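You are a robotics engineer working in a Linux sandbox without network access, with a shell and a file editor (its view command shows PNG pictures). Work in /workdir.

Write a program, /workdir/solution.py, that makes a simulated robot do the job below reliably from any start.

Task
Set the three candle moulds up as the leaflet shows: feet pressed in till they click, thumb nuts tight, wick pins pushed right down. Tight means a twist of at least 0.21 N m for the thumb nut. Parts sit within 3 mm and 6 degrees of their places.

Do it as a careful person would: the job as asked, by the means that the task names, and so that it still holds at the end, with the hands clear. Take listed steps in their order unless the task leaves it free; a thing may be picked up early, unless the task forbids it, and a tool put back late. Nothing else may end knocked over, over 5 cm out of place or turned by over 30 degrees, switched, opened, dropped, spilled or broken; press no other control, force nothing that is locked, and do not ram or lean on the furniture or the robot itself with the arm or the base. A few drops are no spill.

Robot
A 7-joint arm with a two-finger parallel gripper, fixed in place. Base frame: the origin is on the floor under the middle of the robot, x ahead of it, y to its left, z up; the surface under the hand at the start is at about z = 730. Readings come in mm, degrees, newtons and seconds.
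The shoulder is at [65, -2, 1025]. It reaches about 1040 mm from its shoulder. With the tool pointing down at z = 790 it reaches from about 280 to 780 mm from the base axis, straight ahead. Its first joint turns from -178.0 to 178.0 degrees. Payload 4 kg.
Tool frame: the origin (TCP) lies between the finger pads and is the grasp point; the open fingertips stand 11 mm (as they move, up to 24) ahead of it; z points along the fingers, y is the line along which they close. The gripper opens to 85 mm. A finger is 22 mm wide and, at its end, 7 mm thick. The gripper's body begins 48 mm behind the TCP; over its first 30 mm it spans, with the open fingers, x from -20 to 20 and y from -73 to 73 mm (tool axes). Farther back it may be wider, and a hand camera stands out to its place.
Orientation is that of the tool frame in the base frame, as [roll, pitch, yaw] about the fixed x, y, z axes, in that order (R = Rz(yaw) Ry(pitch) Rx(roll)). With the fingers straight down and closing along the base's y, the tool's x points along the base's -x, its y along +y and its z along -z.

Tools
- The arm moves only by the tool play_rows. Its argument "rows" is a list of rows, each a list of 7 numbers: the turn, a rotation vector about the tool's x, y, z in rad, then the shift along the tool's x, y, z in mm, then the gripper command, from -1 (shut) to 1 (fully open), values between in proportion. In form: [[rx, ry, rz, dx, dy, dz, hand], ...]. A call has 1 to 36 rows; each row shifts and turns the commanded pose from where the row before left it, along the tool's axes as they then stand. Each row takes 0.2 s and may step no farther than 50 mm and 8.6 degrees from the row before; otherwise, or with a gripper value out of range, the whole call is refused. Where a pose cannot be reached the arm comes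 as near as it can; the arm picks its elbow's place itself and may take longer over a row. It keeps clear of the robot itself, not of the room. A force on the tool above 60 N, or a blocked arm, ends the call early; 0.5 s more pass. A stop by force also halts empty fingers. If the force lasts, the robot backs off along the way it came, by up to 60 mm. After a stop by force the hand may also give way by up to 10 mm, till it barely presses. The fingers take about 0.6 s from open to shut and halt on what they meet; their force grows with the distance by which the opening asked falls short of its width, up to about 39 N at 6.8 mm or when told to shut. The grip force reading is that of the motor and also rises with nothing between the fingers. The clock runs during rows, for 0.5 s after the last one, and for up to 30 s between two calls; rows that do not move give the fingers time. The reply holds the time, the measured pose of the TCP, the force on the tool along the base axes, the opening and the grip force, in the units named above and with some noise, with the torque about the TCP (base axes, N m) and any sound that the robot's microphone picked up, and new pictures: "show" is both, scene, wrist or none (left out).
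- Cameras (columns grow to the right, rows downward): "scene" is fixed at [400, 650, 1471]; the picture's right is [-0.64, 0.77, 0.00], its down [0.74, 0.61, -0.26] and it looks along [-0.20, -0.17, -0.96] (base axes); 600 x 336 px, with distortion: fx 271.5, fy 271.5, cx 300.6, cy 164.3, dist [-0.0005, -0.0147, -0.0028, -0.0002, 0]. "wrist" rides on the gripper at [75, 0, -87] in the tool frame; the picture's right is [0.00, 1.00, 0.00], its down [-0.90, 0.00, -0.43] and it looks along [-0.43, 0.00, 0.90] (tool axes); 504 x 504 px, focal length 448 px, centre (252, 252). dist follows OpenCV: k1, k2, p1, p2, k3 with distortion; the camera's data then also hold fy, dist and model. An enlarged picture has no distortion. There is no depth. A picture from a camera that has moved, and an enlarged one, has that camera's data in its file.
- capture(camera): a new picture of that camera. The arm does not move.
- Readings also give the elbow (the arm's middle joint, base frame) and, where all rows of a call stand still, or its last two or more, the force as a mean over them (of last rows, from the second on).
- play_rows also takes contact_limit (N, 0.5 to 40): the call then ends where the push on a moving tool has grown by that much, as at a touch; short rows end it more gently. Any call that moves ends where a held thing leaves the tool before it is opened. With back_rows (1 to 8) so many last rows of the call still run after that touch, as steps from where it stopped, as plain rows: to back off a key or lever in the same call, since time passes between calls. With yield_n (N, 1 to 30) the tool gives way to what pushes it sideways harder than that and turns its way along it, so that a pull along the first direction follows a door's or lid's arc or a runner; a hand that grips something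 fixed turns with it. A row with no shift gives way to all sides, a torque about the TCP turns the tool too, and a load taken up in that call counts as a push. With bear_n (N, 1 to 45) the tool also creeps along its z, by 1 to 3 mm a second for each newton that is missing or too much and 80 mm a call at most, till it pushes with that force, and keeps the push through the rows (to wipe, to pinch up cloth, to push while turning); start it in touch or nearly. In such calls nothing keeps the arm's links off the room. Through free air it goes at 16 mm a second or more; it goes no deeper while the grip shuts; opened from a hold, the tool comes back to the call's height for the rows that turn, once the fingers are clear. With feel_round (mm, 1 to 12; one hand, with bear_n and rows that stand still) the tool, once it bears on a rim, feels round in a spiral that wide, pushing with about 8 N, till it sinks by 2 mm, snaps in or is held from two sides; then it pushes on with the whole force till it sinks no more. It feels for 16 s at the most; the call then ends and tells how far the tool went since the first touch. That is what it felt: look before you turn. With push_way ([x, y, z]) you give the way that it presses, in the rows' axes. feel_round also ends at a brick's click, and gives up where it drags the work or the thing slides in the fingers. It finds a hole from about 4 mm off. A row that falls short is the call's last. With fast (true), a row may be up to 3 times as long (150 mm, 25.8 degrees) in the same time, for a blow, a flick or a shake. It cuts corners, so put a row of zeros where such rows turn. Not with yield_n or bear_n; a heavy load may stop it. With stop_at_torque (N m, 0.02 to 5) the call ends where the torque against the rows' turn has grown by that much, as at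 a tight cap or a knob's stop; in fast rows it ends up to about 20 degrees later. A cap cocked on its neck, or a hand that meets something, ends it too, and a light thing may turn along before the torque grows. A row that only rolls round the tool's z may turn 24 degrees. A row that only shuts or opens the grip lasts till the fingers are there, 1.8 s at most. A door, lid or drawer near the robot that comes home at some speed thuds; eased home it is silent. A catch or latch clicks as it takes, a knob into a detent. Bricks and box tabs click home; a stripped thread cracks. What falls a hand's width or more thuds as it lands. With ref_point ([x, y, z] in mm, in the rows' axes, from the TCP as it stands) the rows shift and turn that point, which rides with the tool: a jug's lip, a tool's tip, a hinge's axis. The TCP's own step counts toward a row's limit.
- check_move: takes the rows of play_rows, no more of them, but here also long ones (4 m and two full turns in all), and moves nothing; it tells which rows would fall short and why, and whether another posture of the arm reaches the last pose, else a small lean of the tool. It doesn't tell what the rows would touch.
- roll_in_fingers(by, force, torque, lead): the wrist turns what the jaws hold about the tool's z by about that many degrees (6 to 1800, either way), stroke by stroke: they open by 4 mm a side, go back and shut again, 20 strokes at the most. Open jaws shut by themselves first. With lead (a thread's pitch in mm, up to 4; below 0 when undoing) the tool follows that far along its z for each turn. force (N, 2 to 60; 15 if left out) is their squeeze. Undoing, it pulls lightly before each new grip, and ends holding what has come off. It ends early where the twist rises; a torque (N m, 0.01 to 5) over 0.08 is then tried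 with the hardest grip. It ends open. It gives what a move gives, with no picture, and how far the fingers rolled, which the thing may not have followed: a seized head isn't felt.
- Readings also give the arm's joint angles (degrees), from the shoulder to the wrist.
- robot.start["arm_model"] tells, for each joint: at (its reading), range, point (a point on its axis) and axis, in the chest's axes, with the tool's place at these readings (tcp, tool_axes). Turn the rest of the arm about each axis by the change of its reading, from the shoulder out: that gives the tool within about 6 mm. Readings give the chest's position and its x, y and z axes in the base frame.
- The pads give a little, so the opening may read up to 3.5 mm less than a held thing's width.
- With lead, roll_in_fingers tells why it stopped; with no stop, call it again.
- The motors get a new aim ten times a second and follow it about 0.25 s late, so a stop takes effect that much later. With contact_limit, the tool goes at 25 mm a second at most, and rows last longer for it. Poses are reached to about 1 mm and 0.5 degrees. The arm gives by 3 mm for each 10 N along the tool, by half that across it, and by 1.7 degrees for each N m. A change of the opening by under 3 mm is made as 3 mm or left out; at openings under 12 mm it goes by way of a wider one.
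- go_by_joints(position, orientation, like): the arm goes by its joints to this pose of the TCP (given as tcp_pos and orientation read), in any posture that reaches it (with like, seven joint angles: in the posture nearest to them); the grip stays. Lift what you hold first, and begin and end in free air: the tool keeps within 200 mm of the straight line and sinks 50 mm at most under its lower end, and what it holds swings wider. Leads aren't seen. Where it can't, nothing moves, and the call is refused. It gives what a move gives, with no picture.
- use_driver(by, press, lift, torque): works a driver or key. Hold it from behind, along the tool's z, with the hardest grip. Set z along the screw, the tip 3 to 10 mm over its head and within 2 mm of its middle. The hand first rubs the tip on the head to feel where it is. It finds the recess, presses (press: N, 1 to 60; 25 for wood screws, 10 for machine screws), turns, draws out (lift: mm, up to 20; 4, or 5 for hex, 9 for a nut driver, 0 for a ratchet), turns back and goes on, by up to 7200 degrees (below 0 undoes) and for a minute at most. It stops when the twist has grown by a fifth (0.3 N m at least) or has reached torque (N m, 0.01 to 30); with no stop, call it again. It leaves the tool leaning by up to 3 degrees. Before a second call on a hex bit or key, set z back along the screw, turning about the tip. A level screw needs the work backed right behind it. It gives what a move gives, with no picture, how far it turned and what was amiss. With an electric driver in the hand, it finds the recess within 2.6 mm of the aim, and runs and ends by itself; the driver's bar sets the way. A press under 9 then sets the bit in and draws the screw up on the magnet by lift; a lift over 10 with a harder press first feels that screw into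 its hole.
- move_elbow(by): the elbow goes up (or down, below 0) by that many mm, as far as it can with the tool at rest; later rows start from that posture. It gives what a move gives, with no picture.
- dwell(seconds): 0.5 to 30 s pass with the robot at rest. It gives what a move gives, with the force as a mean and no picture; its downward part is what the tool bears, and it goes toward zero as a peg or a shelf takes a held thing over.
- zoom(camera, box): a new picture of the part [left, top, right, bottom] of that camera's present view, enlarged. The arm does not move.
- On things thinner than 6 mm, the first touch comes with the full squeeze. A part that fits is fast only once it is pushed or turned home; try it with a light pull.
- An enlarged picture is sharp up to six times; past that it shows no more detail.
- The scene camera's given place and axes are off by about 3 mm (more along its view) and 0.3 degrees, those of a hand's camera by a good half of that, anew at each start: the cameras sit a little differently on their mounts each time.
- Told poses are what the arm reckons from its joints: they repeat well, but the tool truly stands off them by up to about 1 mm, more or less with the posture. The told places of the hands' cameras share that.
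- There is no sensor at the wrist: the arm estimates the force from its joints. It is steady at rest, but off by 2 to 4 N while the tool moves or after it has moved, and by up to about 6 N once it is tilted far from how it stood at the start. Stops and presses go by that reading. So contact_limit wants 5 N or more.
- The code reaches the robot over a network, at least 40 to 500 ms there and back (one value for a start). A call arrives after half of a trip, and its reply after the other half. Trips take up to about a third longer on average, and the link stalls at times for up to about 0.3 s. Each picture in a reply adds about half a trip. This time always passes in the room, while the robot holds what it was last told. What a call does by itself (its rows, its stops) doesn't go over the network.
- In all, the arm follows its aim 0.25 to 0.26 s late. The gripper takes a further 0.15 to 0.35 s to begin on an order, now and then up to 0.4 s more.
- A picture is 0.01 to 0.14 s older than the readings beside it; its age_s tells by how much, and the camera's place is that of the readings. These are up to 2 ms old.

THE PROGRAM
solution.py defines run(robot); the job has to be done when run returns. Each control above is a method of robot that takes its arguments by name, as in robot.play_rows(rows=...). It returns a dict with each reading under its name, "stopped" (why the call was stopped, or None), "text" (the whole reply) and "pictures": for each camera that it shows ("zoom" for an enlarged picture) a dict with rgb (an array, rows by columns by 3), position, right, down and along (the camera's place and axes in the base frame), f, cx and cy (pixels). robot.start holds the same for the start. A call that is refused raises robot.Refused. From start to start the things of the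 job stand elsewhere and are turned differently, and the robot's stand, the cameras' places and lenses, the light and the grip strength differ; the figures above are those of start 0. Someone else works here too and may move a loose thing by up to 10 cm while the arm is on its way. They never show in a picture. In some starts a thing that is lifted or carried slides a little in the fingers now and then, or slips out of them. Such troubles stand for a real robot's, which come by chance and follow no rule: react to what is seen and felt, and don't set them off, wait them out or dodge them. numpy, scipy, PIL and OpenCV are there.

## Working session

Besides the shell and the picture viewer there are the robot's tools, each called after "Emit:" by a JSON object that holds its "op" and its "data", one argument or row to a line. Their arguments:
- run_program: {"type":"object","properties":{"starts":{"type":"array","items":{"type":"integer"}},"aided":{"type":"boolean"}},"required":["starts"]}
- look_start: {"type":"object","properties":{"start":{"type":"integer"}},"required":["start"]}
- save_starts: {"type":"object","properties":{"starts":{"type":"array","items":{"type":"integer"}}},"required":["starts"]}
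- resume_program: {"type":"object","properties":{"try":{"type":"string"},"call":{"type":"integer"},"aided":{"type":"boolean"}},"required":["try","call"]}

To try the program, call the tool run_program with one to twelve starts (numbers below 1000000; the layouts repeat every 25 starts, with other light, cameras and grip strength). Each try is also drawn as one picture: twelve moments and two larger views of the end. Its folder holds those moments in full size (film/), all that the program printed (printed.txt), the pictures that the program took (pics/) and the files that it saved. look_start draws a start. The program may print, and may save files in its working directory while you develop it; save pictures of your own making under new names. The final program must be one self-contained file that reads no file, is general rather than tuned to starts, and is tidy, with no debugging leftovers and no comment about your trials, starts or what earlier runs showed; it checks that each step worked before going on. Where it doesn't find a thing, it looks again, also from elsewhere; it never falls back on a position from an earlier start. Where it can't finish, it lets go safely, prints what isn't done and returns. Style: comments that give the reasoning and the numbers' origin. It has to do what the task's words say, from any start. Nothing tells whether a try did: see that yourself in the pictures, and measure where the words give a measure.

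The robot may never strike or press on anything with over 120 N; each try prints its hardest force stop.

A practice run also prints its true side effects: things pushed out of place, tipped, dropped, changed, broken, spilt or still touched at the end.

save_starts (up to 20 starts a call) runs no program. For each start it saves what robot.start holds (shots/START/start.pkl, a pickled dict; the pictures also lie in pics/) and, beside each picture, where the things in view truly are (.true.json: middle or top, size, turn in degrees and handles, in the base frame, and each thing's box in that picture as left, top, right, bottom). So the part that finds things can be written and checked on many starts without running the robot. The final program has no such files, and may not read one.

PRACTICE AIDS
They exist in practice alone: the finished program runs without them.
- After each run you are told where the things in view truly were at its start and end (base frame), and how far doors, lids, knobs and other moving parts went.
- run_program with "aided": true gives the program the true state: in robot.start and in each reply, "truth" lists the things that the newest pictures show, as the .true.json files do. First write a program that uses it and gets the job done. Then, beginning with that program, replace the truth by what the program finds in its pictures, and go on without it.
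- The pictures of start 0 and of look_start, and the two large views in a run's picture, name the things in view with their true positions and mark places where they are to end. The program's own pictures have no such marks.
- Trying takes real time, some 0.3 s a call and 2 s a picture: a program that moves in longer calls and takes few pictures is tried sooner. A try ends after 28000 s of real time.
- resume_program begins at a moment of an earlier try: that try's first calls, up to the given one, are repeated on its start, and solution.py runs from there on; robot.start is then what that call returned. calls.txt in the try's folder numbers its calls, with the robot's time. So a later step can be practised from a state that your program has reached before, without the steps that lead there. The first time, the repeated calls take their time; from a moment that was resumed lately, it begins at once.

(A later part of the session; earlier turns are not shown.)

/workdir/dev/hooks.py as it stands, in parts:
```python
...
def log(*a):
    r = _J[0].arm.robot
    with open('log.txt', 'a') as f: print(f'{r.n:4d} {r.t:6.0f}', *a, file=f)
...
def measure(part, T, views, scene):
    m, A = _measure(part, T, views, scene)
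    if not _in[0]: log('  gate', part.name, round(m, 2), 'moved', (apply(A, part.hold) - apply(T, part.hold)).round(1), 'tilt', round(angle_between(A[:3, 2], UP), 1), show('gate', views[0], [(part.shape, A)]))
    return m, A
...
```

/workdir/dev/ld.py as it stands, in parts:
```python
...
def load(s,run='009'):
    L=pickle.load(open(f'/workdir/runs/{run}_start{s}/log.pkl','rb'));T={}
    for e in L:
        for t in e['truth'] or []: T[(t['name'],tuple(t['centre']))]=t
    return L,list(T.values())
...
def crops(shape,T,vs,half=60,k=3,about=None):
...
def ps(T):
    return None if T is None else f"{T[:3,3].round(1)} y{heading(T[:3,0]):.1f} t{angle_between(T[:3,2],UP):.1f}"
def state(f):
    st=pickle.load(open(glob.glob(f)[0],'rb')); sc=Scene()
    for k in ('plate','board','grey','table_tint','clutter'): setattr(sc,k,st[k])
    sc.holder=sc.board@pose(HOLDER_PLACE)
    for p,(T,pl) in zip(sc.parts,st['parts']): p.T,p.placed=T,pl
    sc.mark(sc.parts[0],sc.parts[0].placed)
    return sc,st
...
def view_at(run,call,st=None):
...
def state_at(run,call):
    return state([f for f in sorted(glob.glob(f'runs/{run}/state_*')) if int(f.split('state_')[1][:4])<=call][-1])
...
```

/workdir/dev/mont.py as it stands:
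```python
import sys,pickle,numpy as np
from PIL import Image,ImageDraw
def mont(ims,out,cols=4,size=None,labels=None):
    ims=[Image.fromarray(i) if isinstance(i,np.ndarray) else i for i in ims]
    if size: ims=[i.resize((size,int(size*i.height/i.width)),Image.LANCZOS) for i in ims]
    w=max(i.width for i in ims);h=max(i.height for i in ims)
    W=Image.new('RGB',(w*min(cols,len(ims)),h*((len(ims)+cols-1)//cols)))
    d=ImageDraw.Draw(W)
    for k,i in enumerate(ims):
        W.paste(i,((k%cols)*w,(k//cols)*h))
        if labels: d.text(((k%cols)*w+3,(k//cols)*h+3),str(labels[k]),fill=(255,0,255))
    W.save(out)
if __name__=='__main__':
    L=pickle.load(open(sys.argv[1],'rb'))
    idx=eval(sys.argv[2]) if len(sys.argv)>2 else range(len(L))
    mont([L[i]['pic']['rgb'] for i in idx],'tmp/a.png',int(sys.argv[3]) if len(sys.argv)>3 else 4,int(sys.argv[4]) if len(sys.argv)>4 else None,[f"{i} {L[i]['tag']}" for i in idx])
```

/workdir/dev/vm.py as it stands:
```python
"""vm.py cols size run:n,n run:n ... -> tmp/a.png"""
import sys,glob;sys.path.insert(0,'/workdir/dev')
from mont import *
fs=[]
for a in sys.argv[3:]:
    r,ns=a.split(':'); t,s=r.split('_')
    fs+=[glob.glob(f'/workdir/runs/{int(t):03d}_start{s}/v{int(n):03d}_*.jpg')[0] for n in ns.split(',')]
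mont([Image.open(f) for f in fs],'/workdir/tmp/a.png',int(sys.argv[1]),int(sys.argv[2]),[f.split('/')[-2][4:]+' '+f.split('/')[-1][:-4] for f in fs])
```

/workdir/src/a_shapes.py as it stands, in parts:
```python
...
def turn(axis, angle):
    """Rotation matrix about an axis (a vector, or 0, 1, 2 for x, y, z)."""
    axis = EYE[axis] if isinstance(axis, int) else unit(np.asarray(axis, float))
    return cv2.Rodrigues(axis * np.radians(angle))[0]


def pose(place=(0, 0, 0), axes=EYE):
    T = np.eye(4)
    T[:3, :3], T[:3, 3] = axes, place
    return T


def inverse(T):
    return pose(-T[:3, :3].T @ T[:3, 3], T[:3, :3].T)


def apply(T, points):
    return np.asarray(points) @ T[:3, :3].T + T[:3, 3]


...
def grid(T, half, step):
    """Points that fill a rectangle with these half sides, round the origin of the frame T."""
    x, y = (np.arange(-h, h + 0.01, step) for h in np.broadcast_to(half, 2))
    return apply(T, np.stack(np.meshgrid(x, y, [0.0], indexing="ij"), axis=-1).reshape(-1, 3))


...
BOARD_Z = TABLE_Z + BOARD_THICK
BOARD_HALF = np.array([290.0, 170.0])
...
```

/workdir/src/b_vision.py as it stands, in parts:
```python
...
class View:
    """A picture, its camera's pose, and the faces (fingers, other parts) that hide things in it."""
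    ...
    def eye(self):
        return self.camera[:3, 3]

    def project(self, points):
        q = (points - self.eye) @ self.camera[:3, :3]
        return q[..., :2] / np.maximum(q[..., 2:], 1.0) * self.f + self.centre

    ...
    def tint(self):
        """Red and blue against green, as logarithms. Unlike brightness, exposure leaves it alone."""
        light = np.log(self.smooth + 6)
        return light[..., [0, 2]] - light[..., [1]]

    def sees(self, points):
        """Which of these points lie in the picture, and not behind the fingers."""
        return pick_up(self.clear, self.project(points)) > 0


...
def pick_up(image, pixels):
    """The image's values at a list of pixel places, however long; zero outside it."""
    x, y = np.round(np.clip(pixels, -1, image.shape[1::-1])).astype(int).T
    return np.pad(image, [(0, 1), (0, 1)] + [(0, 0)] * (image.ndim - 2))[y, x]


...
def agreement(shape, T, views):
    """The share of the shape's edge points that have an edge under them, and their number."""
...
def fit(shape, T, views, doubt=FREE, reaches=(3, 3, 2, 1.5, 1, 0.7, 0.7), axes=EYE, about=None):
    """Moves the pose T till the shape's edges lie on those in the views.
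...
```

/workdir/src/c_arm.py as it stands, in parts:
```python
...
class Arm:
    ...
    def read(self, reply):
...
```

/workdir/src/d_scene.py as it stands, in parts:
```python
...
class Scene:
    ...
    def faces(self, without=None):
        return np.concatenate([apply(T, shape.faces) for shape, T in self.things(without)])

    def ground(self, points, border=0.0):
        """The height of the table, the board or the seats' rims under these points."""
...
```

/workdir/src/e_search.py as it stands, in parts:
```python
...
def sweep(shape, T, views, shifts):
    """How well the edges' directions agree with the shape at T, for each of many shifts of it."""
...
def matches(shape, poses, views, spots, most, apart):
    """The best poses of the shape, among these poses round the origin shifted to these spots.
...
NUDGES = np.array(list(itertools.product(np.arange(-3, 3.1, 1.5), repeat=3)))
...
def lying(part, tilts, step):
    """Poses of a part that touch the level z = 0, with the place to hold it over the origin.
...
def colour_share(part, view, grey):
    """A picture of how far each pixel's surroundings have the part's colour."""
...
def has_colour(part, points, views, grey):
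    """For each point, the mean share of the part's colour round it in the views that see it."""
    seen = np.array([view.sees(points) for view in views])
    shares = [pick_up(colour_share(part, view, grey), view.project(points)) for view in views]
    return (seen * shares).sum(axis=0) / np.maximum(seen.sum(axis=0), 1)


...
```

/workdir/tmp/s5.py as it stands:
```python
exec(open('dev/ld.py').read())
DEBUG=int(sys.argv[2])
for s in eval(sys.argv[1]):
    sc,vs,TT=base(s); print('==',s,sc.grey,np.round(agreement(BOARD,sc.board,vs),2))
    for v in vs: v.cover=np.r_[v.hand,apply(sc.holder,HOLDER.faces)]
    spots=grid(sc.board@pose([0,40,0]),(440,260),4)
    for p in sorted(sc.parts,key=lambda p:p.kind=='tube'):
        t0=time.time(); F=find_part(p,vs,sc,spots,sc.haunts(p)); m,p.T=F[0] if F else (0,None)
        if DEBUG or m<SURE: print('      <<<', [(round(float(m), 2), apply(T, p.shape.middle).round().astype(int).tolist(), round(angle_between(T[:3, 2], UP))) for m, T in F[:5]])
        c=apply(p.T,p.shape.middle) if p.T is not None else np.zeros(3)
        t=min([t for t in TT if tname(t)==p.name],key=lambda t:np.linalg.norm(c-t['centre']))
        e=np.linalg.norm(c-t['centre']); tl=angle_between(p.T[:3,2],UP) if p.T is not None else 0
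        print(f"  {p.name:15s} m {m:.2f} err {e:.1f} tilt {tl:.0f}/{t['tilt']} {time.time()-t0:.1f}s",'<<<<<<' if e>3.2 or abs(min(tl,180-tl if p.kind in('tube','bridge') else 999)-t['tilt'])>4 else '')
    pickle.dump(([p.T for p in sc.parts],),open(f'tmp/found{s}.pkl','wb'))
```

```bash
cd /workdir; python dev/vm.py 3 504 29_140:30,31,32,35,36,47; ls runs/029_start140/film | head -20
```

```text
00_0s.png
01_42s.png
02_125s.png
03_191s.png
04_266s.png
05_376s.png
06_483s.png
07_688s.png
08_961s.png
09_1188s.png
10_1387s.png
11_1542s.png
```

View /workdir/tmp/a.png

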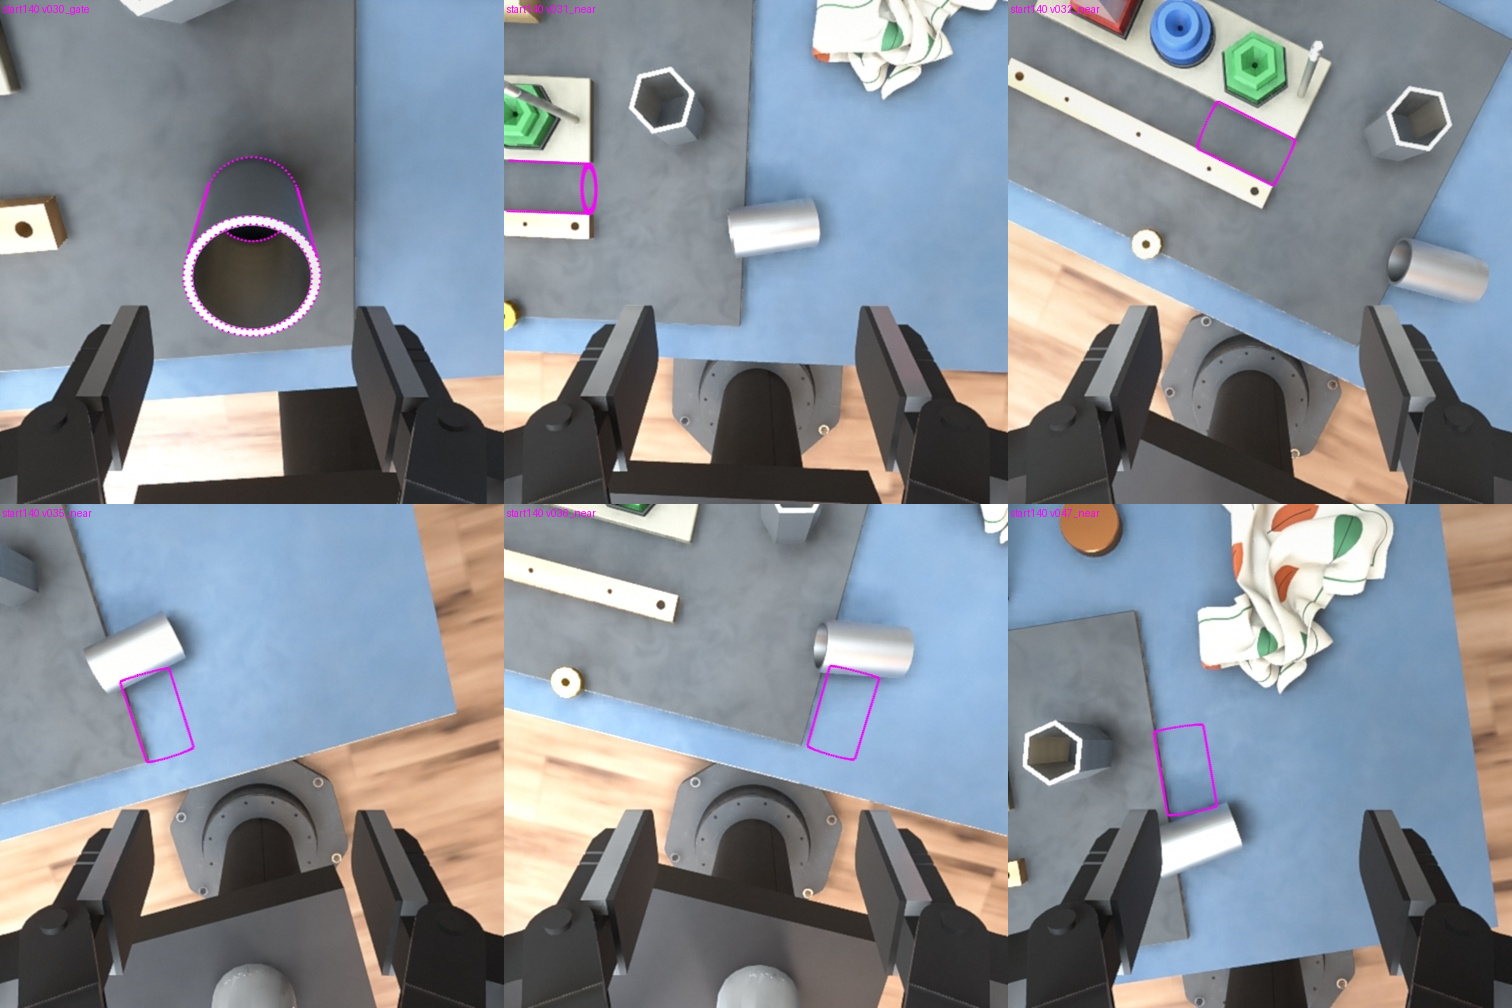

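```bash
cd /workdir; cat > tmp/d1.py <<'EOF'
exec(open('dev/ld.py').read())
run='029_start140'
sc,st=state_at(run,188); p=sc.parts[4]; p.T=None
vs=[view_at(run,c,st) for c in (186,188)]
for v in vs: v.cover=np.r_[v.hand,sc.faces(p)]
print(sc.grey,sc.table_tint)
pt=np.array([[455,3,759.]])
print(has_colour(p,pt+np.array([[0,0,0],[0,20,0],[0,-20,0]]),vs,sc.grey))
for v in vs:
    x,y=v.project(pt)[0].astype(int); print(v.rgb[y-20:y+20:4,x],v.tint[y-20:y+20:4,x])
best=[]
for yaw in range(0,180,5):
    T=pose(pt[0],turn(2,yaw)@turn(0,90))@pose(-p.shape.middle)
    s=sweep(p.shape,T,vs,NUDGES); best.append((s.max(),yaw,T))
s,yaw,T=max(best,key=first); print(s,yaw)
m,A=measure(p,T,vs,sc); print(m,ps(A),agreement(p.shape,A,vs))
spots=grid(pose([452,99,0]),140,4); spots=np.c_[spots[:,:2],sc.ground(spots)]
poses=list(lying(p,[90],8)); print(len(poses))
for M in matches(p.shape,poses,vs,spots,12,p.width*.8): print(apply(M,p.shape.middle),sweep(p.shape,M,vs,np.zeros((1,3))),measure(p,M,vs,sc)[0])
mont(crops(p.shape,A,vs)+[np.uint8(255*np.dstack([colour_share(p,v,sc.grey)]*3)) for v in vs],4,400,'tmp/a.png')
EOF
cat dev/mont.py; python tmp/d1.py
```

```text
import sys,pickle,numpy as np
from PIL import Image,ImageDraw
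def mont(ims,out,cols=4,size=None,labels=None):
    ims=[Image.fromarray(i) if isinstance(i,np.ndarray) else i for i in ims]
    if size: ims=[i.resize((size,int(size*i.height/i.width)),Image.LANCZOS) for i in ims]
    w=max(i.width for i in ims);h=max(i.height for i in ims)
    W=Image.new('RGB',(w*min(cols,len(ims)),h*((len(ims)+cols-1)//cols)))
    d=ImageDraw.Draw(W)
    for k,i in enumerate(ims):
        W.paste(i,((k%cols)*w,(k//cols)*h))
        if labels: d.text(((k%cols)*w+3,(k//cols)*h+3),str(labels[k]),fill=(255,0,255))
    W.save(out)
if __name__=='__main__':
    L=pickle.load(open(sys.argv[1],'rb'))
    idx=eval(sys.argv[2]) if len(sys.argv)>2 else range(len(L))
    mont([L[i]['pic']['rgb'] for i in idx],'tmp/a.png',int(sys.argv[3]) if len(sys.argv)>3 else 4,int(sys.argv[4]) if len(sys.argv)>4 else None,[f"{i} {L[i]['tag']}" for i in idx])
[-0.05  0.03] [-0.21  0.18]
[1. 1. 1.]
[[127 139 153]
 [143 146 151]
 [168 170 169]
 [198 203 203]
 [229 236 238]
 [254 255 255]
 [252 252 252]
 [255 255 251]
 [255 255 255]
 [255 255 255]] [[-0.08  0.09]
 [-0.02  0.03]
 [-0.01 -0.  ]
 [-0.02  0.  ]
 [-0.03  0.01]
 [-0.01  0.  ]
 [-0.   -0.  ]
 [ 0.   -0.01]
 [ 0.    0.  ]
 [ 0.    0.  ]]
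[[142 152 165]
 [150 154 159]
 [158 159 160]
 [167 169 168]
 [182 183 184]
 [196 196 197]
 [201 198 195]
 [207 197 190]
 [215 204 199]
 [208 202 205]] [[-0.06  0.08]
 [-0.02  0.03]
 [-0.01  0.01]
 [-0.01 -0.  ]
 [-0.01  0.  ]
 [-0.    0.  ]
 [ 0.02 -0.01]
 [ 0.05 -0.03]
 [ 0.05 -0.03]
 [ 0.02  0.01]]
0.2807332229614258 10
0.6213389121338913 [462.4 -36.7 753. ] y11.3 t82.2 (np.float64(0.648471615720524), 458)
26
[392.26  -0.21 754.  ] [0.32] 0.40789473684210525
[528.   219.   780.73] [0.21] 0.5100864553314121
[455.1    2.39 754.  ] [0.25] 0.5189873417721519
[396.01 234.25 763.  ] [0.17] 0.38181818181818183
[531.28 249.98 780.73] [0.21] 0.23461538461538461
[484. 215. 763.] [0.23] 0.49859154929577465
[548.07 196.72 780.73] [0.21] 0.5
[483.03 219.02 763.  ] [0.21] 0.4859550561797752
[571.03  71.02 763.  ] [0.17] 0.4080267558528428
[396.01 194.25 763.  ] [0.14] 0.24538258575197885
[383.03  67.02 763.  ] [0.17] 0.3446601941747573
[400.81 -42.62 754.  ] [0.18] 0.28391959798994976Traceback (most recent call last):
  File "/workdir/tmp/d1.py", line 20, in <module>
    mont(crops(p.shape,A,vs)+[np.uint8(255*np.dstack([colour_share(p,v,sc.grey)]*3)) for v in vs],4,400,'tmp/a.png')
    ~~~~^^^^^^^^^^^^^^^^^^^^^^^^^^^^^^^^^^^^^^^^^^^^^^^^^^^^^^^^^^^^^^^^^^^^^^^^^^^^^^^^^^^^^^^^^^^^^^^^^^^^^^^^^^^^
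  File "/workdir/dev/mont.py", line 5, in mont
    if size: ims=[i.resize((size,int(size*i.height/i.width)),Image.LANCZOS) for i in ims]
                                     ~~~~~~~~~~~~~^~~~~~~~
TypeError: unsupported operand type(s) for /: 'str' and 'int'
```

```bash
cd /workdir; cat > tmp/d1.py <<'EOF'
exec(open('dev/ld.py').read())
run='029_start140'
sc,st=state_at(run,188); p=sc.parts[4]; p.T=None
vs=[view_at(run,c,st) for c in (186,188)]
for v in vs: v.cover=np.r_[v.hand,sc.faces(p)]
ims=[]
for tilt,z in ((90,754),(83,759),(97,759)):
  for yaw in (10,15):
    T=pose([455,2.4,z],turn(2,yaw)@turn(0,tilt))@pose(-p.shape.middle)
    m,A=measure(p,T,vs,sc); print(tilt,yaw,round(m,2),apply(A,p.shape.middle),A[:3,2],agreement(p.shape,A,vs),sweep(p.shape,A,vs,np.zeros((1,3))))
    B=fit(p.shape,T,vs); print('   ',apply(B,p.shape.middle),B[:3,2],agreement(p.shape,B,vs),sweep(p.shape,B,vs,np.zeros((1,3))))
    if yaw==15: ims+=crops(p.shape,A,vs,k=4)
mont(ims,'tmp/a.png',4,380)
EOF
python tmp/d1.py
```

```text
90 10 0.62 [455.4    2.33 758.42] [-0.18  0.97  0.14] (np.float64(0.6425438596491229), 456) [0.31]
    [455.27   0.87 754.  ] [ 0.19 -0.98  0.01] (np.float64(0.5945945945945946), 370) [0.27]
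90 15 0.6 [455.26   2.29 758.45] [-0.18  0.97  0.14] (np.float64(0.6255411255411255), 462) [0.3]
    [455.3    0.78 753.47] [ 0.19 -0.98  0.02] (np.float64(0.5779569892473119), 372) [0.27]
83 10 0.48 [456.3    2.7  760.12] [-0.22  0.97  0.11] (np.float64(0.5021929824561403), 456) [0.31]
    [455.49   0.91 754.44] [ 0.19 -0.98  0.  ] (np.float64(0.5891891891891892), 370) [0.28]
83 15 0.48 [458.03   3.14 762.22] [-0.26  0.96  0.09] (np.float64(0.5022026431718062), 454) [0.3]
    [455.36   1.1  754.47] [ 0.19 -0.98  0.03] (np.float64(0.552), 375) [0.26]
97 10 0.62 [455.42   2.32 758.37] [-0.18  0.97  0.14] (np.float64(0.6469298245614035), 456) [0.31]
    [455.26   2.27 758.39] [ 0.18 -0.97 -0.14] (np.float64(0.6293859649122807), 456) [0.3]
97 15 0.61 [455.22   2.28 758.43] [-0.18  0.97  0.14] (np.float64(0.6359649122807017), 456) [0.31]
    [455.22   2.36 758.73] [ 0.19 -0.97 -0.13] (np.float64(0.6244541484716157), 458) [0.31]
```

View /workdir/tmp/a.png

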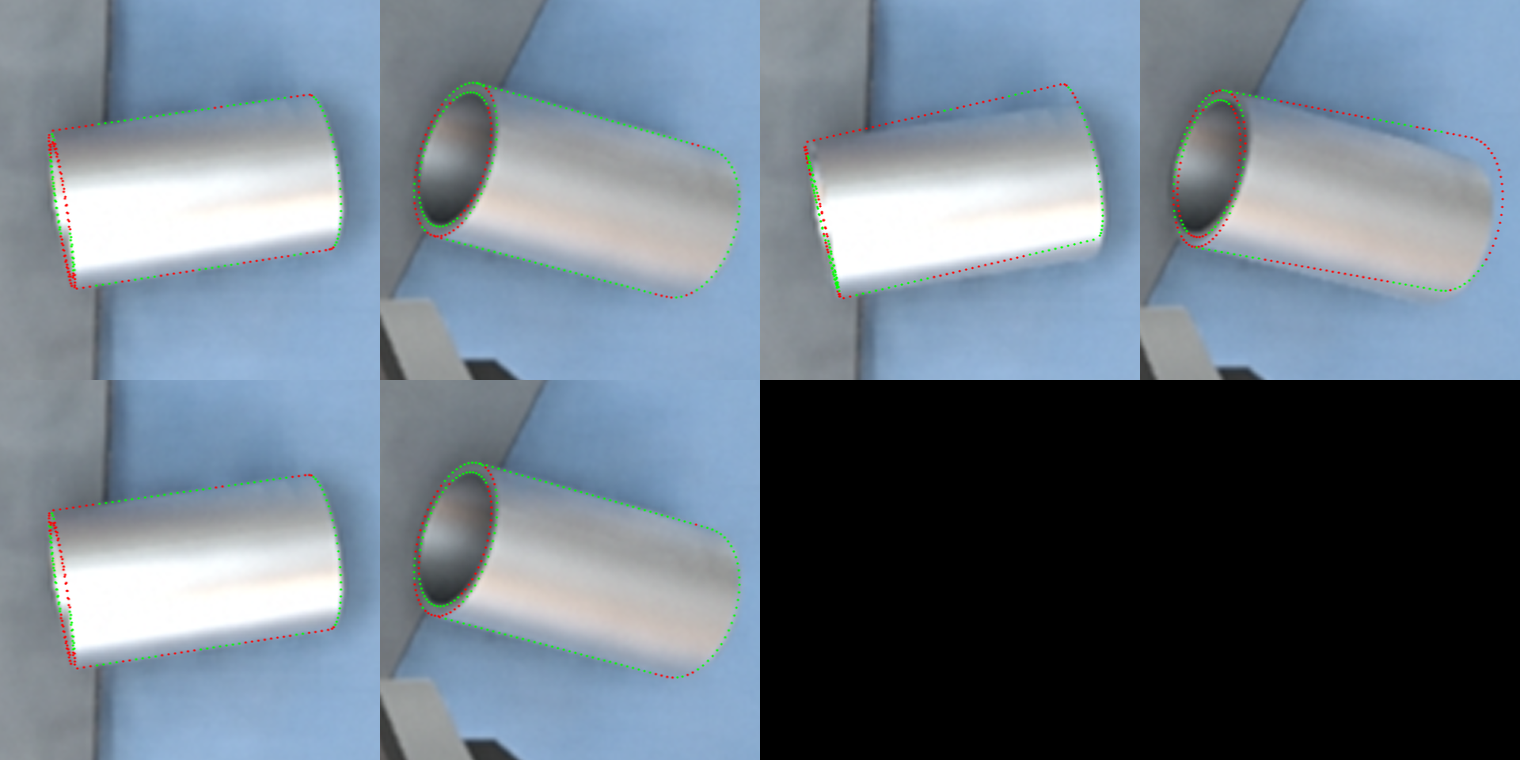

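```bash
cd /workdir; cat tmp/all5.sh; cat > tmp/d2.py <<'EOF'
exec(open('dev/ld.py').read())
def against_ground(view, scene):
    rows, columns = np.indices(view.rgb.shape[:2])
    rays = np.dstack([columns - view.centre[0], rows - view.centre[1], np.full(rows.shape, view.f)])
    rays = rays @ view.camera[:3, :3].T
    hits = view.eye + rays * (BOARD_Z - view.eye[2]) / rays[..., 2:]
    outside = (abs(apply(inverse(scene.board), hits)[..., :2]) - BOARD_HALF).max(axis=2)
    light = np.log(view.smooth.sum(axis=2)+18); bare=np.zeros((3,)+rows.shape,bool)
    for area, tint in ((outside < 6, scene.grey), (outside > -6, scene.table_tint)):
        d=np.linalg.norm(view.tint - tint, axis=2)
        alike = area & (d < 0.17)
        if alike.any():
            dl=abs(light-np.median(light[alike&(view.clear>0)]))
            for k,(a,b) in enumerate(((.17,.3),(.1,.2),(.07,.15))): bare[k]|=area&(d<a)&(dl<b)
    return bare
def out(p,T,vs):
    c=apply(T,p.shape.cloud); r=[]
    for v in vs:
        s=v.sees(c)
        if s.any(): r.append(np.array([pick_up(b,v.project(c[s])) for b in v.bare]))
    return 1-np.concatenate(r,axis=1).mean(axis=1) if r else np.zeros(3)
for run in sys.argv[1:]:
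    sc,st=state(sorted(glob.glob(f'runs/{run}/state_*'))[0])
    vs=[]
    for rgb,f,c,told,hand in pickle.load(open(sorted(glob.glob(f'runs/{run}/views_*'))[0],'rb')):
        v=View(dict(rgb=rgb,f=f,cx=c[0]+.5,cy=c[1]+.5,right=told[:3,0],down=told[:3,1],along=told[:3,2],position=told[:3,3]),hand); v.camera=v.told@st['mount']; v.bare=against_ground(v,sc); vs.append(v)
    print(run,' '.join(f"{p.name[:2]}{'/' if abs(p.T[2,2])<.8 else ''}{out(p,p.T,vs).round(2)}" for p in sc.parts[3:8] if p.T is not None))
    if run=='029_start140':
        sc,st=state_at(run,188); p=sc.parts[4]; p.T=None
        vs=[view_at(run,c,st) for c in (186,188)]
        for v in vs: v.cover=np.r_[v.hand,sc.faces(p)]; v.bare=against_ground(v,sc)
        spots=grid(pose([452,99,0]),140,4); spots=np.c_[spots[:,:2],sc.ground(spots)]
        for M in matches(p.shape,list(lying(p,[90],8)),vs,spots,12,p.width*.8):
            m,A=measure(p,M,vs,sc); print(apply(A,p.shape.middle),A[:3,2],round(m,2),out(p,A,vs))
        mont([np.uint8(255*np.dstack(v.bare)) for v in vs],'tmp/a.png')
EOF
python tmp/d2.py $(ls runs | grep -E '^02[79]')
```

```text
(python tmp/s5.py "[0,1,2,4,5,9]" 0 > tmp/o1.txt &  python tmp/s5.py "[14,16,17,18,20,22]" 0 > tmp/o2.txt; wait); cat tmp/o1.txt tmp/o2.txt | awk '/==|<<</ {print; next} {printf "%s/%s ", $(NF-5),  $NF} /six-sided tube/ {print ""}'
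027_start100 sq[0.61 0.77 0.87] ro[0.66 0.77 0.82] si[0.74 0.84 0.89] br[0.99 1.   1.  ] th[0.99 0.99 0.99]
027_start103 sq[0.79 0.88 0.9 ] ro[0.72 0.88 0.94] si[0.63 0.74 0.81] br[1. 1. 1.] th[1. 1. 1.]
027_start104 sq[0.58 0.74 0.86] ro[0.76 0.84 0.9 ] si[0.71 0.89 0.95] br[0.99 1.   1.  ] th[0.97 0.98 0.99]
027_start105 sq/[0.82 0.87 0.92] ro[0.8  0.92 0.97] si[0.71 0.81 0.87] br[1. 1. 1.] th[0.99 1.   1.  ]
027_start106 sq[0.59 0.69 0.77] ro[0.68 0.86 0.92] si[0.69 0.83 0.88] br[1. 1. 1.] th[0.99 1.   1.  ]
027_start107 sq[0.58 0.74 0.85] ro[0.62 0.71 0.76] si[0.7  0.81 0.85] br[1. 1. 1.] th[0.98 0.99 1.  ]
027_start108 sq[0.6  0.79 0.84] ro[0.64 0.76 0.82] si[0.75 0.86 0.88] br[1. 1. 1.] th[0.99 1.   1.  ]
027_start109 sq[0.67 0.8  0.87] ro/[0.85 0.97 0.99] si[0.71 0.8  0.84] br[1. 1. 1.] th[0.99 1.   1.  ]
027_start111 sq[0.78 0.84 0.88] ro[0.72 0.84 0.91] si[0.8  0.93 0.97] br[1. 1. 1.] th[0.95 0.98 0.99]
027_start112 sq[0.77 0.83 0.87] ro[0.7  0.83 0.88] si[0.7  0.78 0.81] br[0.98 1.   1.  ] th[0.98 1.   1.  ]
027_start113 sq[0.62 0.82 0.88] ro[0.77 0.86 0.9 ] si[0.61 0.71 0.76] br[0.99 1.   1.  ] th[0.97 1.   1.  ]
027_start115 sq[0.79 0.9  0.95] ro[0.69 0.79 0.85] si[0.66 0.79 0.86] br[1. 1. 1.] th[1. 1. 1.]
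029_start110 sq[0.59 0.71 0.8 ] ro[0.68 0.8  0.83] si[0.67 0.82 0.88] br[0.98 1.   1.  ] th[0.98 1.   1.  ]
029_start116 sq[0.55 0.75 0.8 ] ro[0.76 0.89 0.92] si[0.66 0.79 0.83] br[0.99 1.   1.  ] th[0.98 1.   1.  ]
029_start117 sq[0.67 0.74 0.82] ro[0.71 0.84 0.89] si/[0.73 0.91 0.94] br[0.99 1.   1.  ] th[1. 1. 1.]
029_start119 sq[0.63 0.82 0.88] ro[0.63 0.85 0.91] si[0.73 0.92 0.95] br[0.99 1.   1.  ] th[0.99 1.   1.  ]
029_start121 sq[0.63 0.7  0.78] ro[0.65 0.81 0.87] si/[0.69 0.84 0.93] br[0.99 1.   1.  ] th[1. 1. 1.]
029_start123 sq[0.64 0.72 0.77] ro[0.78 0.87 0.92] si[0.72 0.87 0.92] br[1. 1. 1.] th[0.99 0.99 1.  ]
029_start124 sq[0.62 0.77 0.84] ro[0.7  0.8  0.86] si/[0.63 0.86 0.94] br[0.99 1.   1.  ] th[1. 1. 1.]
029_start129 sq[0.51 0.7  0.8 ] ro[0.76 0.85 0.9 ] si[0.77 0.93 0.96] br[1. 1. 1.] th[0.98 1.   1.  ]
029_start132 sq[0.64 0.75 0.83] ro[0.62 0.71 0.76] si[0.69 0.79 0.84] br[0.99 1.   1.  ] th[0.98 0.99 1.  ]
029_start136 sq[0.75 0.81 0.85] ro[0.69 0.84 0.9 ] si[0.79 0.91 0.96] br[1. 1. 1.] th[0.97 0.98 0.99]
029_start137 sq[0.78 0.84 0.86] ro[0.71 0.86 0.9 ] si[0.63 0.79 0.84] br[0.99 1.   1.  ] th[0.97 1.   1.  ]
029_start140 sq[0.67 0.84 0.92] ro[0.62 0.76 0.82] si[0.66 0.8  0.87] br[0.96 0.99 1.  ] th[0.86 0.99 1.  ]
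[392.67   0.46 754.16] [0.98 0.2  0.03] 0.41 [0.06 0.17 0.24]
[532.07 222.4  764.97] [ 0.01 -1.    0.01] 0.51 [0.85 0.95 0.99]
[456.18   2.61 759.89] [-0.21  0.97  0.12] 0.52 [0.66 0.88 0.94]
[395.75 235.87 762.81] [1.   0.01 0.01] 0.38 [0.11 0.13 0.15]
[532.72 254.1  773.88] [-0.81  0.59  0.01] 0.23 [0.8  0.84 0.9 ]
[484.52 221.95 754.79] [-0.01  1.    0.07] 0.5 [0.01 0.09 0.29]
[551.64 206.81 747.56] [0.98 0.   0.21] 0.5 [0.78 0.9  0.96]
[484.5  221.74 755.55] [-0.01  1.    0.08] 0.49 [0.01 0.09 0.28]
[568.84  70.54 762.87] [0.01 1.   0.03] 0.41 [0.42 0.51 0.57]
[396.6  195.74 762.9 ] [1.   0.05 0.04] 0.25 [0.02 0.04 0.05]
[382.36  67.32 762.99] [0.01 1.   0.02] 0.34 [0.   0.03 0.05]
[401.03 -40.24 753.8 ] [0.97 0.26 0.01] 0.28 [0.02 0.06 0.09]
```

```bash
cd /workdir; cat > tmp/j1.py <<'EOF'
import re,glob,numpy as np
for f in sorted(glob.glob('runs/02[79]*/arm.txt')):
    R=[]
    for l in open(f):
        g=re.findall(r'\[([^\]]*)\]',l); R.append([int(l.split()[0])]+[float(x) for x in g[0].split(',')]+[float(x) for x in g[4].split(',')])
    R=np.array(R); j3=R[:,6]; d=R[:,4]-np.degrees(np.arctan2(R[:,2],R[:,1]-60))
    print(f[5:17],'j3',np.round([j3[:30].min(),j3[:30].max(),j3.min(),j3.max(),j3[-1]]),'j1-head',np.round([d.min(),d.max(),d[-1]]),'j1',np.round([R[:,4].min(),R[:,4].max()]))
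    if '140' in f: print(np.round(j3[::15]),np.round(d[::15]))
EOF
python tmp/j1.py; grep -h "come off" runs/02[6-9]*/log.txt | grep -o "torque.*" | sed 's/\[[0-9].*\] F//' | cut -c1-120 | awk '{print $2,$6,$7,$8,$9,$10,$11,$12,$13}' | head -50
```

```text
027_start100 j3 [ -7.  62. -18.  63.  33.] j1-head [-11.  42.  21.] j1 [16. 89.]
027_start103 j3 [-152.  -82. -152.  -81.  -89.] j1-head [-172. -110. -147.] j1 [-148.  -87.]
027_start104 j3 [-11.  54. -52.  64.   6.] j1-head [-51.  43.   5.] j1 [-26.  97.]
027_start105 j3 [-17.  51. -48.  64.  16.] j1-head [-42.  41.  11.] j1 [-33.  69.]
027_start106 j3 [ -3.  64. -22.  64. -13.] j1-head [-14.  60.  -7.] j1 [ 23. 101.]
027_start107 j3 [ -9.  54. -26.  54.  -7.] j1-head [-13.  62.  -4.] j1 [ 8. 95.]
027_start108 j3 [-46.  18. -46.  41. -14.] j1-head [-29.  25.  -7.] j1 [-8. 71.]
027_start109 j3 [-54.  13. -55.  64. -26.] j1-head [-61.  39. -16.] j1 [-52.  71.]
027_start111 j3 [-2. 72. -2. 72. 25.] j1-head [-1. 54. 12.] j1 [ 44. 102.]
027_start112 j3 [-32.  37. -32.  37.  10.] j1-head [-16.  34.   7.] j1 [18. 72.]
027_start113 j3 [ 18. 128. -25. 128. -11.] j1-head [-16. 133.  -5.] j1 [ -0. 136.]
027_start115 j3 [-1. 68. -1. 75. 64.] j1-head [-3. 61. 12.] j1 [29. 94.]
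029_start110 j3 [-63.   5. -63.  43. -13.] j1-head [-41.  23.  -5.] j1 [-30.  56.]
029_start116 j3 [ -5.  64. -25.  64. -14.] j1-head [-36.  47.  -8.] j1 [-42.  72.]
029_start117 j3 [-14.  58. -39. 100. -14.] j1-head [-27.  84.  -7.] j1 [-42. 130.]
029_start119 j3 [ -4.  63. -29.  64. -15.] j1-head [-16.  42.  -9.] j1 [17. 93.]
029_start121 j3 [-44.  55. -48.  55. -27.] j1-head [-66.  58. -14.] j1 [-43.  89.]
029_start123 j3 [-31.  33. -35.  64. -15.] j1-head [-23.  36.  -8.] j1 [13. 92.]
029_start124 j3 [ -0.  66. -40.  67.  18.] j1-head [-56.  59.  10.] j1 [-49.  82.]
029_start129 j3 [-47.  19. -47.  65. -10.] j1-head [-47.  36.  -6.] j1 [-23.  85.]
029_start132 j3 [ -4.  61. -30.  61. -26.] j1-head [-17.  42. -13.] j1 [10. 84.]
029_start136 j3 [-66.   6. -66.  64. -16.] j1-head [-51.  38. -10.] j1 [-33.  82.]
029_start137 j3 [-46.  22. -48.  64. -16.] j1-head [-46.  36.  -9.] j1 [-17.  73.]
029_start140 j3 [-41.  23. -41. 119.  41.] j1-head [-29. 145.  49.] j1 [ -4. 175.]
[-40.   1. -26. -17.  -6.  17.  -5.  32. -12.  10.  15.   8.  24.  38.
  23.  25.  62. 101.  89.  10.  56.  46.  93.  30.  50.  41.] [-29.   1.  -9.  -7.  -1.   8.   4.  18.  -5.   7.  14.   4.  18.  30.
  26.  22.  50. 141. 139.   8.  46.  72. 139.  25.  41.  49.]
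0.35} w 29.2 ['fingers rolled: 26.0', 'strokes: 2', 'stopped:
0.2} w 29.2 ['heard: pop', 'fingers rolled: 107.0', 'strokes:
0.35} w 29.0 ['fingers rolled: 46.0', 'strokes: 1', 'stopped:
0.05} w 29.9 ['fingers rolled: 135.0', 'strokes: 3', 'stopped:
0.2} w 29.1 ['fingers rolled: 91.0', 'strokes: 3', 'stopped:
0.35} w 28.9 ['fingers rolled: 36.0', 'strokes: 1', 'stopped:
0.35} w 29.2 ['fingers rolled: 60.0', 'strokes: 1', 'stopped:
0.35} w 28.9 ['fingers rolled: 27.0', 'strokes: 1', 'stopped:
0.35} w 28.9 ['fingers rolled: 16.0', 'strokes: 2', 'stopped:
0.05} w 29.5 ['fingers rolled: 417.0', 'strokes: 5', 'stopped:
0.35} w 29.2 ['fingers rolled: 59.0', 'strokes: 1', 'stopped:
0.35} w 28.8 ['fingers rolled: 65.0', 'strokes: 2', 'stopped:
0.05} w 30.0 ['fingers rolled: 47.0', 'strokes: 1', 'stopped:
0.35} w 28.9 ['fingers rolled: 60.0', 'strokes: 1', 'stopped:
0.35} w 30.0 ['fingers rolled: 12.0', 'strokes: 2', 'stopped:
0.35} w 28.8 ['fingers rolled: 105.0', 'strokes: 2', 'stopped:
0.35} w 29.7 ['heard: pop', 'fingers rolled: 27.0', 'strokes:
0.05} w 29.2 ['fingers rolled: 60.0', 'strokes: 3', 'stopped:
0.2} w 29.5 ['fingers rolled: 17.0', 'strokes: 1', 'stopped:
0.35} w 28.8 ['fingers rolled: 26.0', 'strokes: 1', 'stopped:
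0.05} w 29.1 ['fingers rolled: 11.0', 'strokes: 2', 'stopped:
0.08} w 29.6 ['heard: pop', 'fingers rolled: 393.0', 'strokes:
0.08} w 29.2 ['fingers rolled: 470.0', 'strokes: 4', 'stopped:
0.08} w 30.0 ['heard: pop', 'fingers rolled: 17.0', 'strokes:
0.05} w 29.5 ['fingers rolled: 163.0', 'strokes: 4', 'stopped:
0.05} w 29.2 ['fingers rolled: 222.0', 'strokes: 4', 'stopped:
0.08} w 29.3 ['fingers rolled: 147.0', 'strokes: 2', 'stopped:
0.08} w 29.6 ['fingers rolled: 454.0', 'strokes: 4', 'stopped:
0.08} w 29.3 ['fingers rolled: 11.0', 'strokes: 1', 'stopped:
0.35} w 30.0 ['fingers rolled: 190.0', 'strokes: 2', 'stopped:
0.05} w 29.5 ['fingers rolled: 71.0', 'strokes: 3', 'stopped:
0.05} w 29.1 ['fingers rolled: 281.0', 'strokes: 7', 'stopped:
0.35} w 28.8 ['fingers rolled: 97.0', 'strokes: 2', 'stopped:
0.35} w 28.8 ['heard: pop', 'fingers rolled: 93.0', 'strokes:
0.05} w 29.2 ['fingers rolled: 224.0', 'strokes: 6', 'stopped:
0.35} w 28.8 ['fingers rolled: 47.0', 'strokes: 1', 'stopped:
0.35} w 29.6 ['fingers rolled: 97.0', 'strokes: 2', 'stopped:
0.12} w 29.7 ['fingers rolled: 106.0', 'strokes: 2', 'stopped:
0.12} w 29.0 ['heard: pop', 'fingers rolled: 11.0', 'strokes:
0.12} w 30.1 ['fingers rolled: 1.0', 'strokes: 1', 'stopped:
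0.05} w 30.1 ['fingers rolled: 1.0', 'strokes: 1', 'stopped:
0.05} w 30.1 ['fingers rolled: 0.0', 'strokes: 2', 'stopped:
0.05} w 30.1 ['fingers rolled: 0.0', 'strokes: 2', 'stopped:
0.05} w 30.1 ['fingers rolled: 0.0', 'strokes: 2', 'stopped:
0.05} w 30.1 ['fingers rolled: 0.0', 'strokes: 2', 'stopped:
0.05} w 30.1 ['fingers rolled: 0.0', 'strokes: 2', 'stopped:
0.05} w 29.7 ['fingers rolled: 0.0', 'strokes: 2', 'stopped:
0.05} w 29.7 ['fingers rolled: 0.0', 'strokes: 2', 'stopped:
0.05} w 29.0 ['fingers rolled: 0.0', 'strokes: 2', 'stopped:
0.35} w 28.8 ['heard: pop', 'fingers rolled: 70.0', 'strokes:
```

```bash
cd /workdir; grep -E "^(37[5-7]|39[4-6]|40[3-5]|41[3-5]|42[3-5]|43[5-7]|44[5-7]) " runs/029_start129/arm.txt | cut -c1-260; grep -B1 -A0 roll runs/029_start132/arm.txt | tail -30 | cut -c1-260
```

```text
375 play_rows 1 911.4 [451.1, 295.8, 893.9] [-179.9, -0.3, 37.2] [-0.5, -1.3, 2.3] [0.2, -0.18, 0.13] 45.1 [35.7, 32.8, -1.8, 91.1, 1.1, 55.8, -0.7] None
376 roll_in_fingers 0 932.5 [450.6, 296.0, 892.9] [179.9, 0.4, -100.1] [1.6, 0.1, 0.5] [-0.01, 0.31, -0.02] 44.4 [57.1, 35.2, 32.3, 92.0, -21.5, 58.9, -118.4] the twist at the wrist rose to the torque asked for
377 play_rows 1 933.8 [450.6, 296.0, 892.9] [179.9, 0.4, -100.1] [1.6, 0.0, 0.4] [0.0, 0.3, -0.02] 39.2 [57.1, 35.2, 32.3, 92.0, -21.5, 58.9, -118.4] None
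394 play_rows 1 965.7 [450.3, 542.9, 893.6] [-179.8, -0.2, 54.3] [0.5, -0.4, 2.1] [0.05, 0.01, 0.0] 44.8 [51.1, 58.4, -9.8, 40.1, 8.2, 81.7, -3.2] None
395 roll_in_fingers 0 977.9 [449.9, 543.1, 893.7] [-179.5, -0.2, 36.9] [-1.1, 0.1, 1.5] [0.11, -0.21, -0.03] 44.4 [52.0, 58.0, -6.7, 40.5, 5.3, 81.3, -19.4] the twist at the wrist rose to the torque asked for
396 play_rows 1 979.3 [449.9, 543.1, 893.7] [-179.5, -0.2, 36.9] [-0.9, 0.1, 1.5] [0.12, -0.18, -0.03] 39.5 [52.0, 58.0, -6.7, 40.5, 5.3, 81.3, -19.4] None
403 play_rows 1 989.0 [450.9, 294.6, 892.7] [180.0, 0.1, 36.9] [0.1, -0.5, 2.5] [0.04, -0.02, 0.04] 45.5 [31.8, 33.5, -7.9, 90.7, 5.2, 56.4, -4.4] None
404 roll_in_fingers 0 996.4 [450.4, 296.6, 892.9] [-179.9, 0.1, -68.8] [1.5, -1.4, 1.3] [0.25, 0.16, -0.05] 29.7 [49.4, 33.5, 19.4, 91.6, -12.7, 57.0, -94.8] it has come off its thread and is still held
405 play_rows 1 997.8 [450.5, 296.6, 893.0] [-179.9, 0.1, -68.8] [1.6, -1.4, 1.2] [0.24, 0.17, 0.0] 38.8 [49.4, 33.5, 19.3, 91.6, -12.7, 57.0, -94.8] None
413 play_rows 1 1010.3 [450.9, 295.3, 893.4] [-179.8, 0.2, 37.2] [-1.4, 0.0, 2.2] [-0.06, -0.31, 0.03] 44.8 [32.0, 33.5, -7.5, 90.4, 4.7, 56.6, -3.7] None
414 roll_in_fingers 0 1020.8 [450.2, 295.8, 893.5] [-180.0, 0.2, 24.8] [-0.9, -1.4, 2.3] [-0.11, -0.26, 0.02] 29.0 [34.2, 33.2, -4.3, 90.6, 2.7, 56.5, -14.5] it has come off its thread and is still held
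415 play_rows 1 1022.3 [450.2, 295.8, 893.6] [-180.0, 0.2, 24.8] [-1.0, -1.3, 2.0] [0.11, -0.24, -0.03] 39.2 [34.2, 33.2, -4.3, 90.6, 2.7, 56.5, -14.5] None
423 play_rows 1 1031.6 [451.1, 295.6, 892.9] [-179.7, -0.2, 37.0] [-0.6, 0.1, 1.1] [-0.02, -0.24, 0.04] 45.1 [31.9, 33.3, -7.5, 90.9, 4.6, 56.0, -3.8] None
424 roll_in_fingers 0 1035.0 [450.5, 295.7, 892.9] [-179.9, -0.4, 35.6] [-1.2, -0.6, 0.2] [0.14, -0.22, -0.18] 30.1 [32.4, 33.1, -7.1, 91.2, 4.6, 55.6, -5.3] it has come off its thread and is still held
425 play_rows 1 1036.2 [450.6, 295.7, 892.9] [-179.9, -0.4, 35.6] [-0.7, -1.5, 0.4] [0.18, -0.22, -0.13] 38.8 [32.4, 33.1, -7.1, 91.2, 4.6, 55.6, -5.3] None
435 play_rows 1 1048.0 [451.2, 295.0, 892.1] [179.8, 0.1, 37.1] [-0.1, 0.1, 1.5] [-0.12, -0.01, 0.0] 44.8 [32.3, 33.5, -7.4, 90.6, 5.1, 56.3, -4.2] None
436 roll_in_fingers 0 1051.4 [450.4, 295.8, 892.7] [180.0, 0.0, 35.7] [-0.7, -0.7, 2.0] [0.1, -0.03, -0.19] 30.1 [32.4, 33.4, -7.1, 90.7, 4.7, 56.3, -5.3] it has come off its thread and is still held
437 play_rows 1 1052.8 [450.4, 295.8, 892.7] [-180.0, 0.1, 35.8] [0.3, -0.9, 1.8] [0.04, 0.0, -0.05] 38.8 [32.4, 33.4, -7.1, 90.7, 4.7, 56.3, -5.3] None
445 play_rows 1 1062.5 [450.8, 294.9, 891.8] [-180.0, 0.1, 37.1] [-0.4, 0.3, 1.7] [-0.1, -0.13, 0.0] 44.8 [32.1, 33.5, -7.5, 90.8, 5.0, 56.2, -4.0] None
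446 roll_in_fingers 0 1072.4 [450.2, 295.6, 892.6] [-179.9, 0.0, 36.9] [1.1, 0.0, 3.7] [-0.09, 0.19, -0.07] 30.1 [32.1, 33.4, -7.6, 90.8, 4.8, 56.2, -4.2] it has come off its thread and is still held
447 play_rows 1 1073.8 [450.2, 295.6, 892.6] [-179.9, 0.0, 36.9] [0.7, 0.7, 3.2] [-0.16, 0.1, 0.0] 38.8 [32.1, 33.4, -7.6, 90.8, 4.8, 56.2, -4.2] None
--
396 play_rows 1 921.1 [499.6, 245.8, 893.8] [179.6, 0.0, 29.1] [-0.8, 0.2, 0.5] [0.12, -0.17, 0.2] 45.2 [24.9, 34.9, -7.0, 87.6, 5.2, 57.8, -4.4] None
397 roll_in_fingers 0 951.9 [499.7, 246.1, 893.1] [179.4, 0.0, 6.0] [-0.1, 0.3, -0.1] [0.03, -0.01, 0.13] 44.4 [28.6, 34.7, -1.3, 87.6, 1.5, 57.9, -24.4] the twist at the wrist rose to the torque asked for
--
406 play_rows 1 962.6 [500.4, 245.8, 893.7] [-179.8, 0.2, 29.2] [-0.1, 1.0, 1.1] [-0.12, -0.03, 0.13] 45.2 [24.3, 35.1, -7.5, 87.3, 4.8, 58.1, -3.7] None
407 roll_in_fingers 0 969.9 [499.6, 245.8, 893.4] [-179.7, -0.2, 99.4] [0.2, 0.5, 0.2] [-0.07, -0.04, 0.06] 44.8 [13.4, 37.5, -25.7, 87.0, 17.5, 59.7, 56.0] None
--
415 play_rows 1 980.3 [499.2, 492.5, 894.6] [179.8, -0.1, 48.2] [0.2, 0.0, 0.8] [-0.02, 0.05, 0.09] 44.8 [44.6, 56.8, -11.4, 43.6, 9.8, 80.2, -4.3] None
416 roll_in_fingers 0 994.4 [499.0, 493.8, 893.9] [179.7, -0.1, -22.8] [0.3, 1.1, 0.0] [-0.05, 0.14, 0.07] 44.8 [49.1, 56.8, 2.4, 42.7, -1.8, 80.8, -70.2] the twist at the wrist rose to the torque asked for
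--
424 play_rows 1 1004.9 [499.6, 245.8, 893.0] [179.7, -0.1, 29.1] [0.5, -0.3, 1.3] [0.16, 0.04, 0.05] 44.8 [23.2, 35.1, -9.7, 87.7, 6.9, 57.7, -5.7] None
425 roll_in_fingers 0 1021.7 [499.2, 245.8, 893.2] [179.8, 0.2, 24.7] [-0.1, 0.5, 0.7] [0.06, -0.06, 0.1] 44.8 [24.0, 35.1, -8.4, 87.5, 5.9, 58.0, -9.3] the twist at the wrist rose to the torque asked for
--
433 play_rows 1 1032.3 [497.8, 493.4, 893.1] [179.9, 0.0, 48.5] [-0.5, 0.3, 0.6] [0.02, -0.04, 0.06] 44.8 [44.4, 57.0, -12.1, 43.6, 10.5, 80.2, -4.4] None
434 roll_in_fingers 0 1045.2 [498.0, 493.2, 892.2] [179.8, 0.2, 32.0] [-0.6, 0.2, 0.4] [0.03, -0.08, 0.12] 44.8 [45.5, 57.1, -8.9, 42.9, 7.7, 80.6, -19.6] the twist at the wrist rose to the torque asked for
--
442 play_rows 1 1055.3 [499.0, 245.8, 892.7] [180.0, 0.2, 29.0] [-0.6, -0.4, 1.1] [0.1, -0.15, 0.13] 44.8 [23.4, 35.2, -9.3, 87.6, 6.3, 58.0, -5.3] None
443 roll_in_fingers 0 1063.5 [499.7, 245.9, 892.1] [179.9, 0.0, -41.1] [-0.4, 1.2, 0.1] [-0.05, -0.05, -0.04] 28.8 [34.7, 34.7, 9.1, 88.1, -6.0, 57.8, -65.1] it has come off its thread and is still held
--
452 play_rows 1 1075.5 [499.6, 246.2, 892.8] [180.0, -0.2, 29.2] [0.8, -0.4, 0.5] [0.05, 0.13, 0.06] 45.2 [23.8, 34.9, -8.5, 88.0, 5.8, 57.3, -4.6] None
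453 roll_in_fingers 0 1088.2 [499.9, 245.8, 892.7] [-179.8, -0.1, 3.6] [0.3, 0.2, 0.6] [0.04, 0.07, 0.04] 45.2 [27.8, 34.5, -1.9, 88.1, 1.1, 57.1, -26.3] the twist at the wrist rose to the torque asked for
--
461 play_rows 1 1098.5 [498.6, 493.7, 892.6] [179.6, 0.2, 48.5] [1.0, 0.5, 0.6] [0.06, 0.12, 0.16] 45.2 [45.0, 57.2, -10.7, 42.9, 9.5, 80.6, -3.9] None
462 roll_in_fingers 0 1113.4 [498.8, 493.8, 892.7] [179.9, 0.1, 73.9] [-0.3, 0.1, 0.7] [0.04, -0.08, -0.01] 45.2 [43.5, 57.6, -15.1, 42.9, 13.0, 80.8, 20.0] the twist at the wrist rose to the torque asked for
--
470 play_rows 1 1123.6 [500.5, 245.3, 892.3] [180.0, -0.2, 29.3] [-0.9, 1.1, 0.4] [-0.04, -0.14, 0.08] 45.2 [24.8, 34.9, -6.7, 87.9, 4.5, 57.3, -3.4] None
471 roll_in_fingers 0 1137.1 [500.9, 245.7, 892.3] [-180.0, -0.3, -0.4] [-1.3, 1.2, 0.1] [0.04, -0.2, 0.1] 44.4 [29.8, 34.5, 1.1, 88.1, -0.5, 57.1, -29.0] the twist at the wrist rose to the torque asked for
--
479 play_rows 1 1147.9 [498.4, 493.7, 892.5] [179.6, 0.0, 48.4] [-0.5, 0.2, -0.2] [0.02, -0.12, 0.05] 45.2 [45.5, 57.0, -9.1, 43.3, 8.1, 80.2, -3.5] None
480 roll_in_fingers 0 1160.7 [498.5, 493.6, 892.7] [179.8, 0.1, 38.1] [-0.1, -0.4, -0.5] [0.12, 0.03, 0.07] 44.4 [46.0, 56.9, -7.2, 43.3, 6.3, 80.2, -13.0] the twist at the wrist rose to the torque asked for
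```

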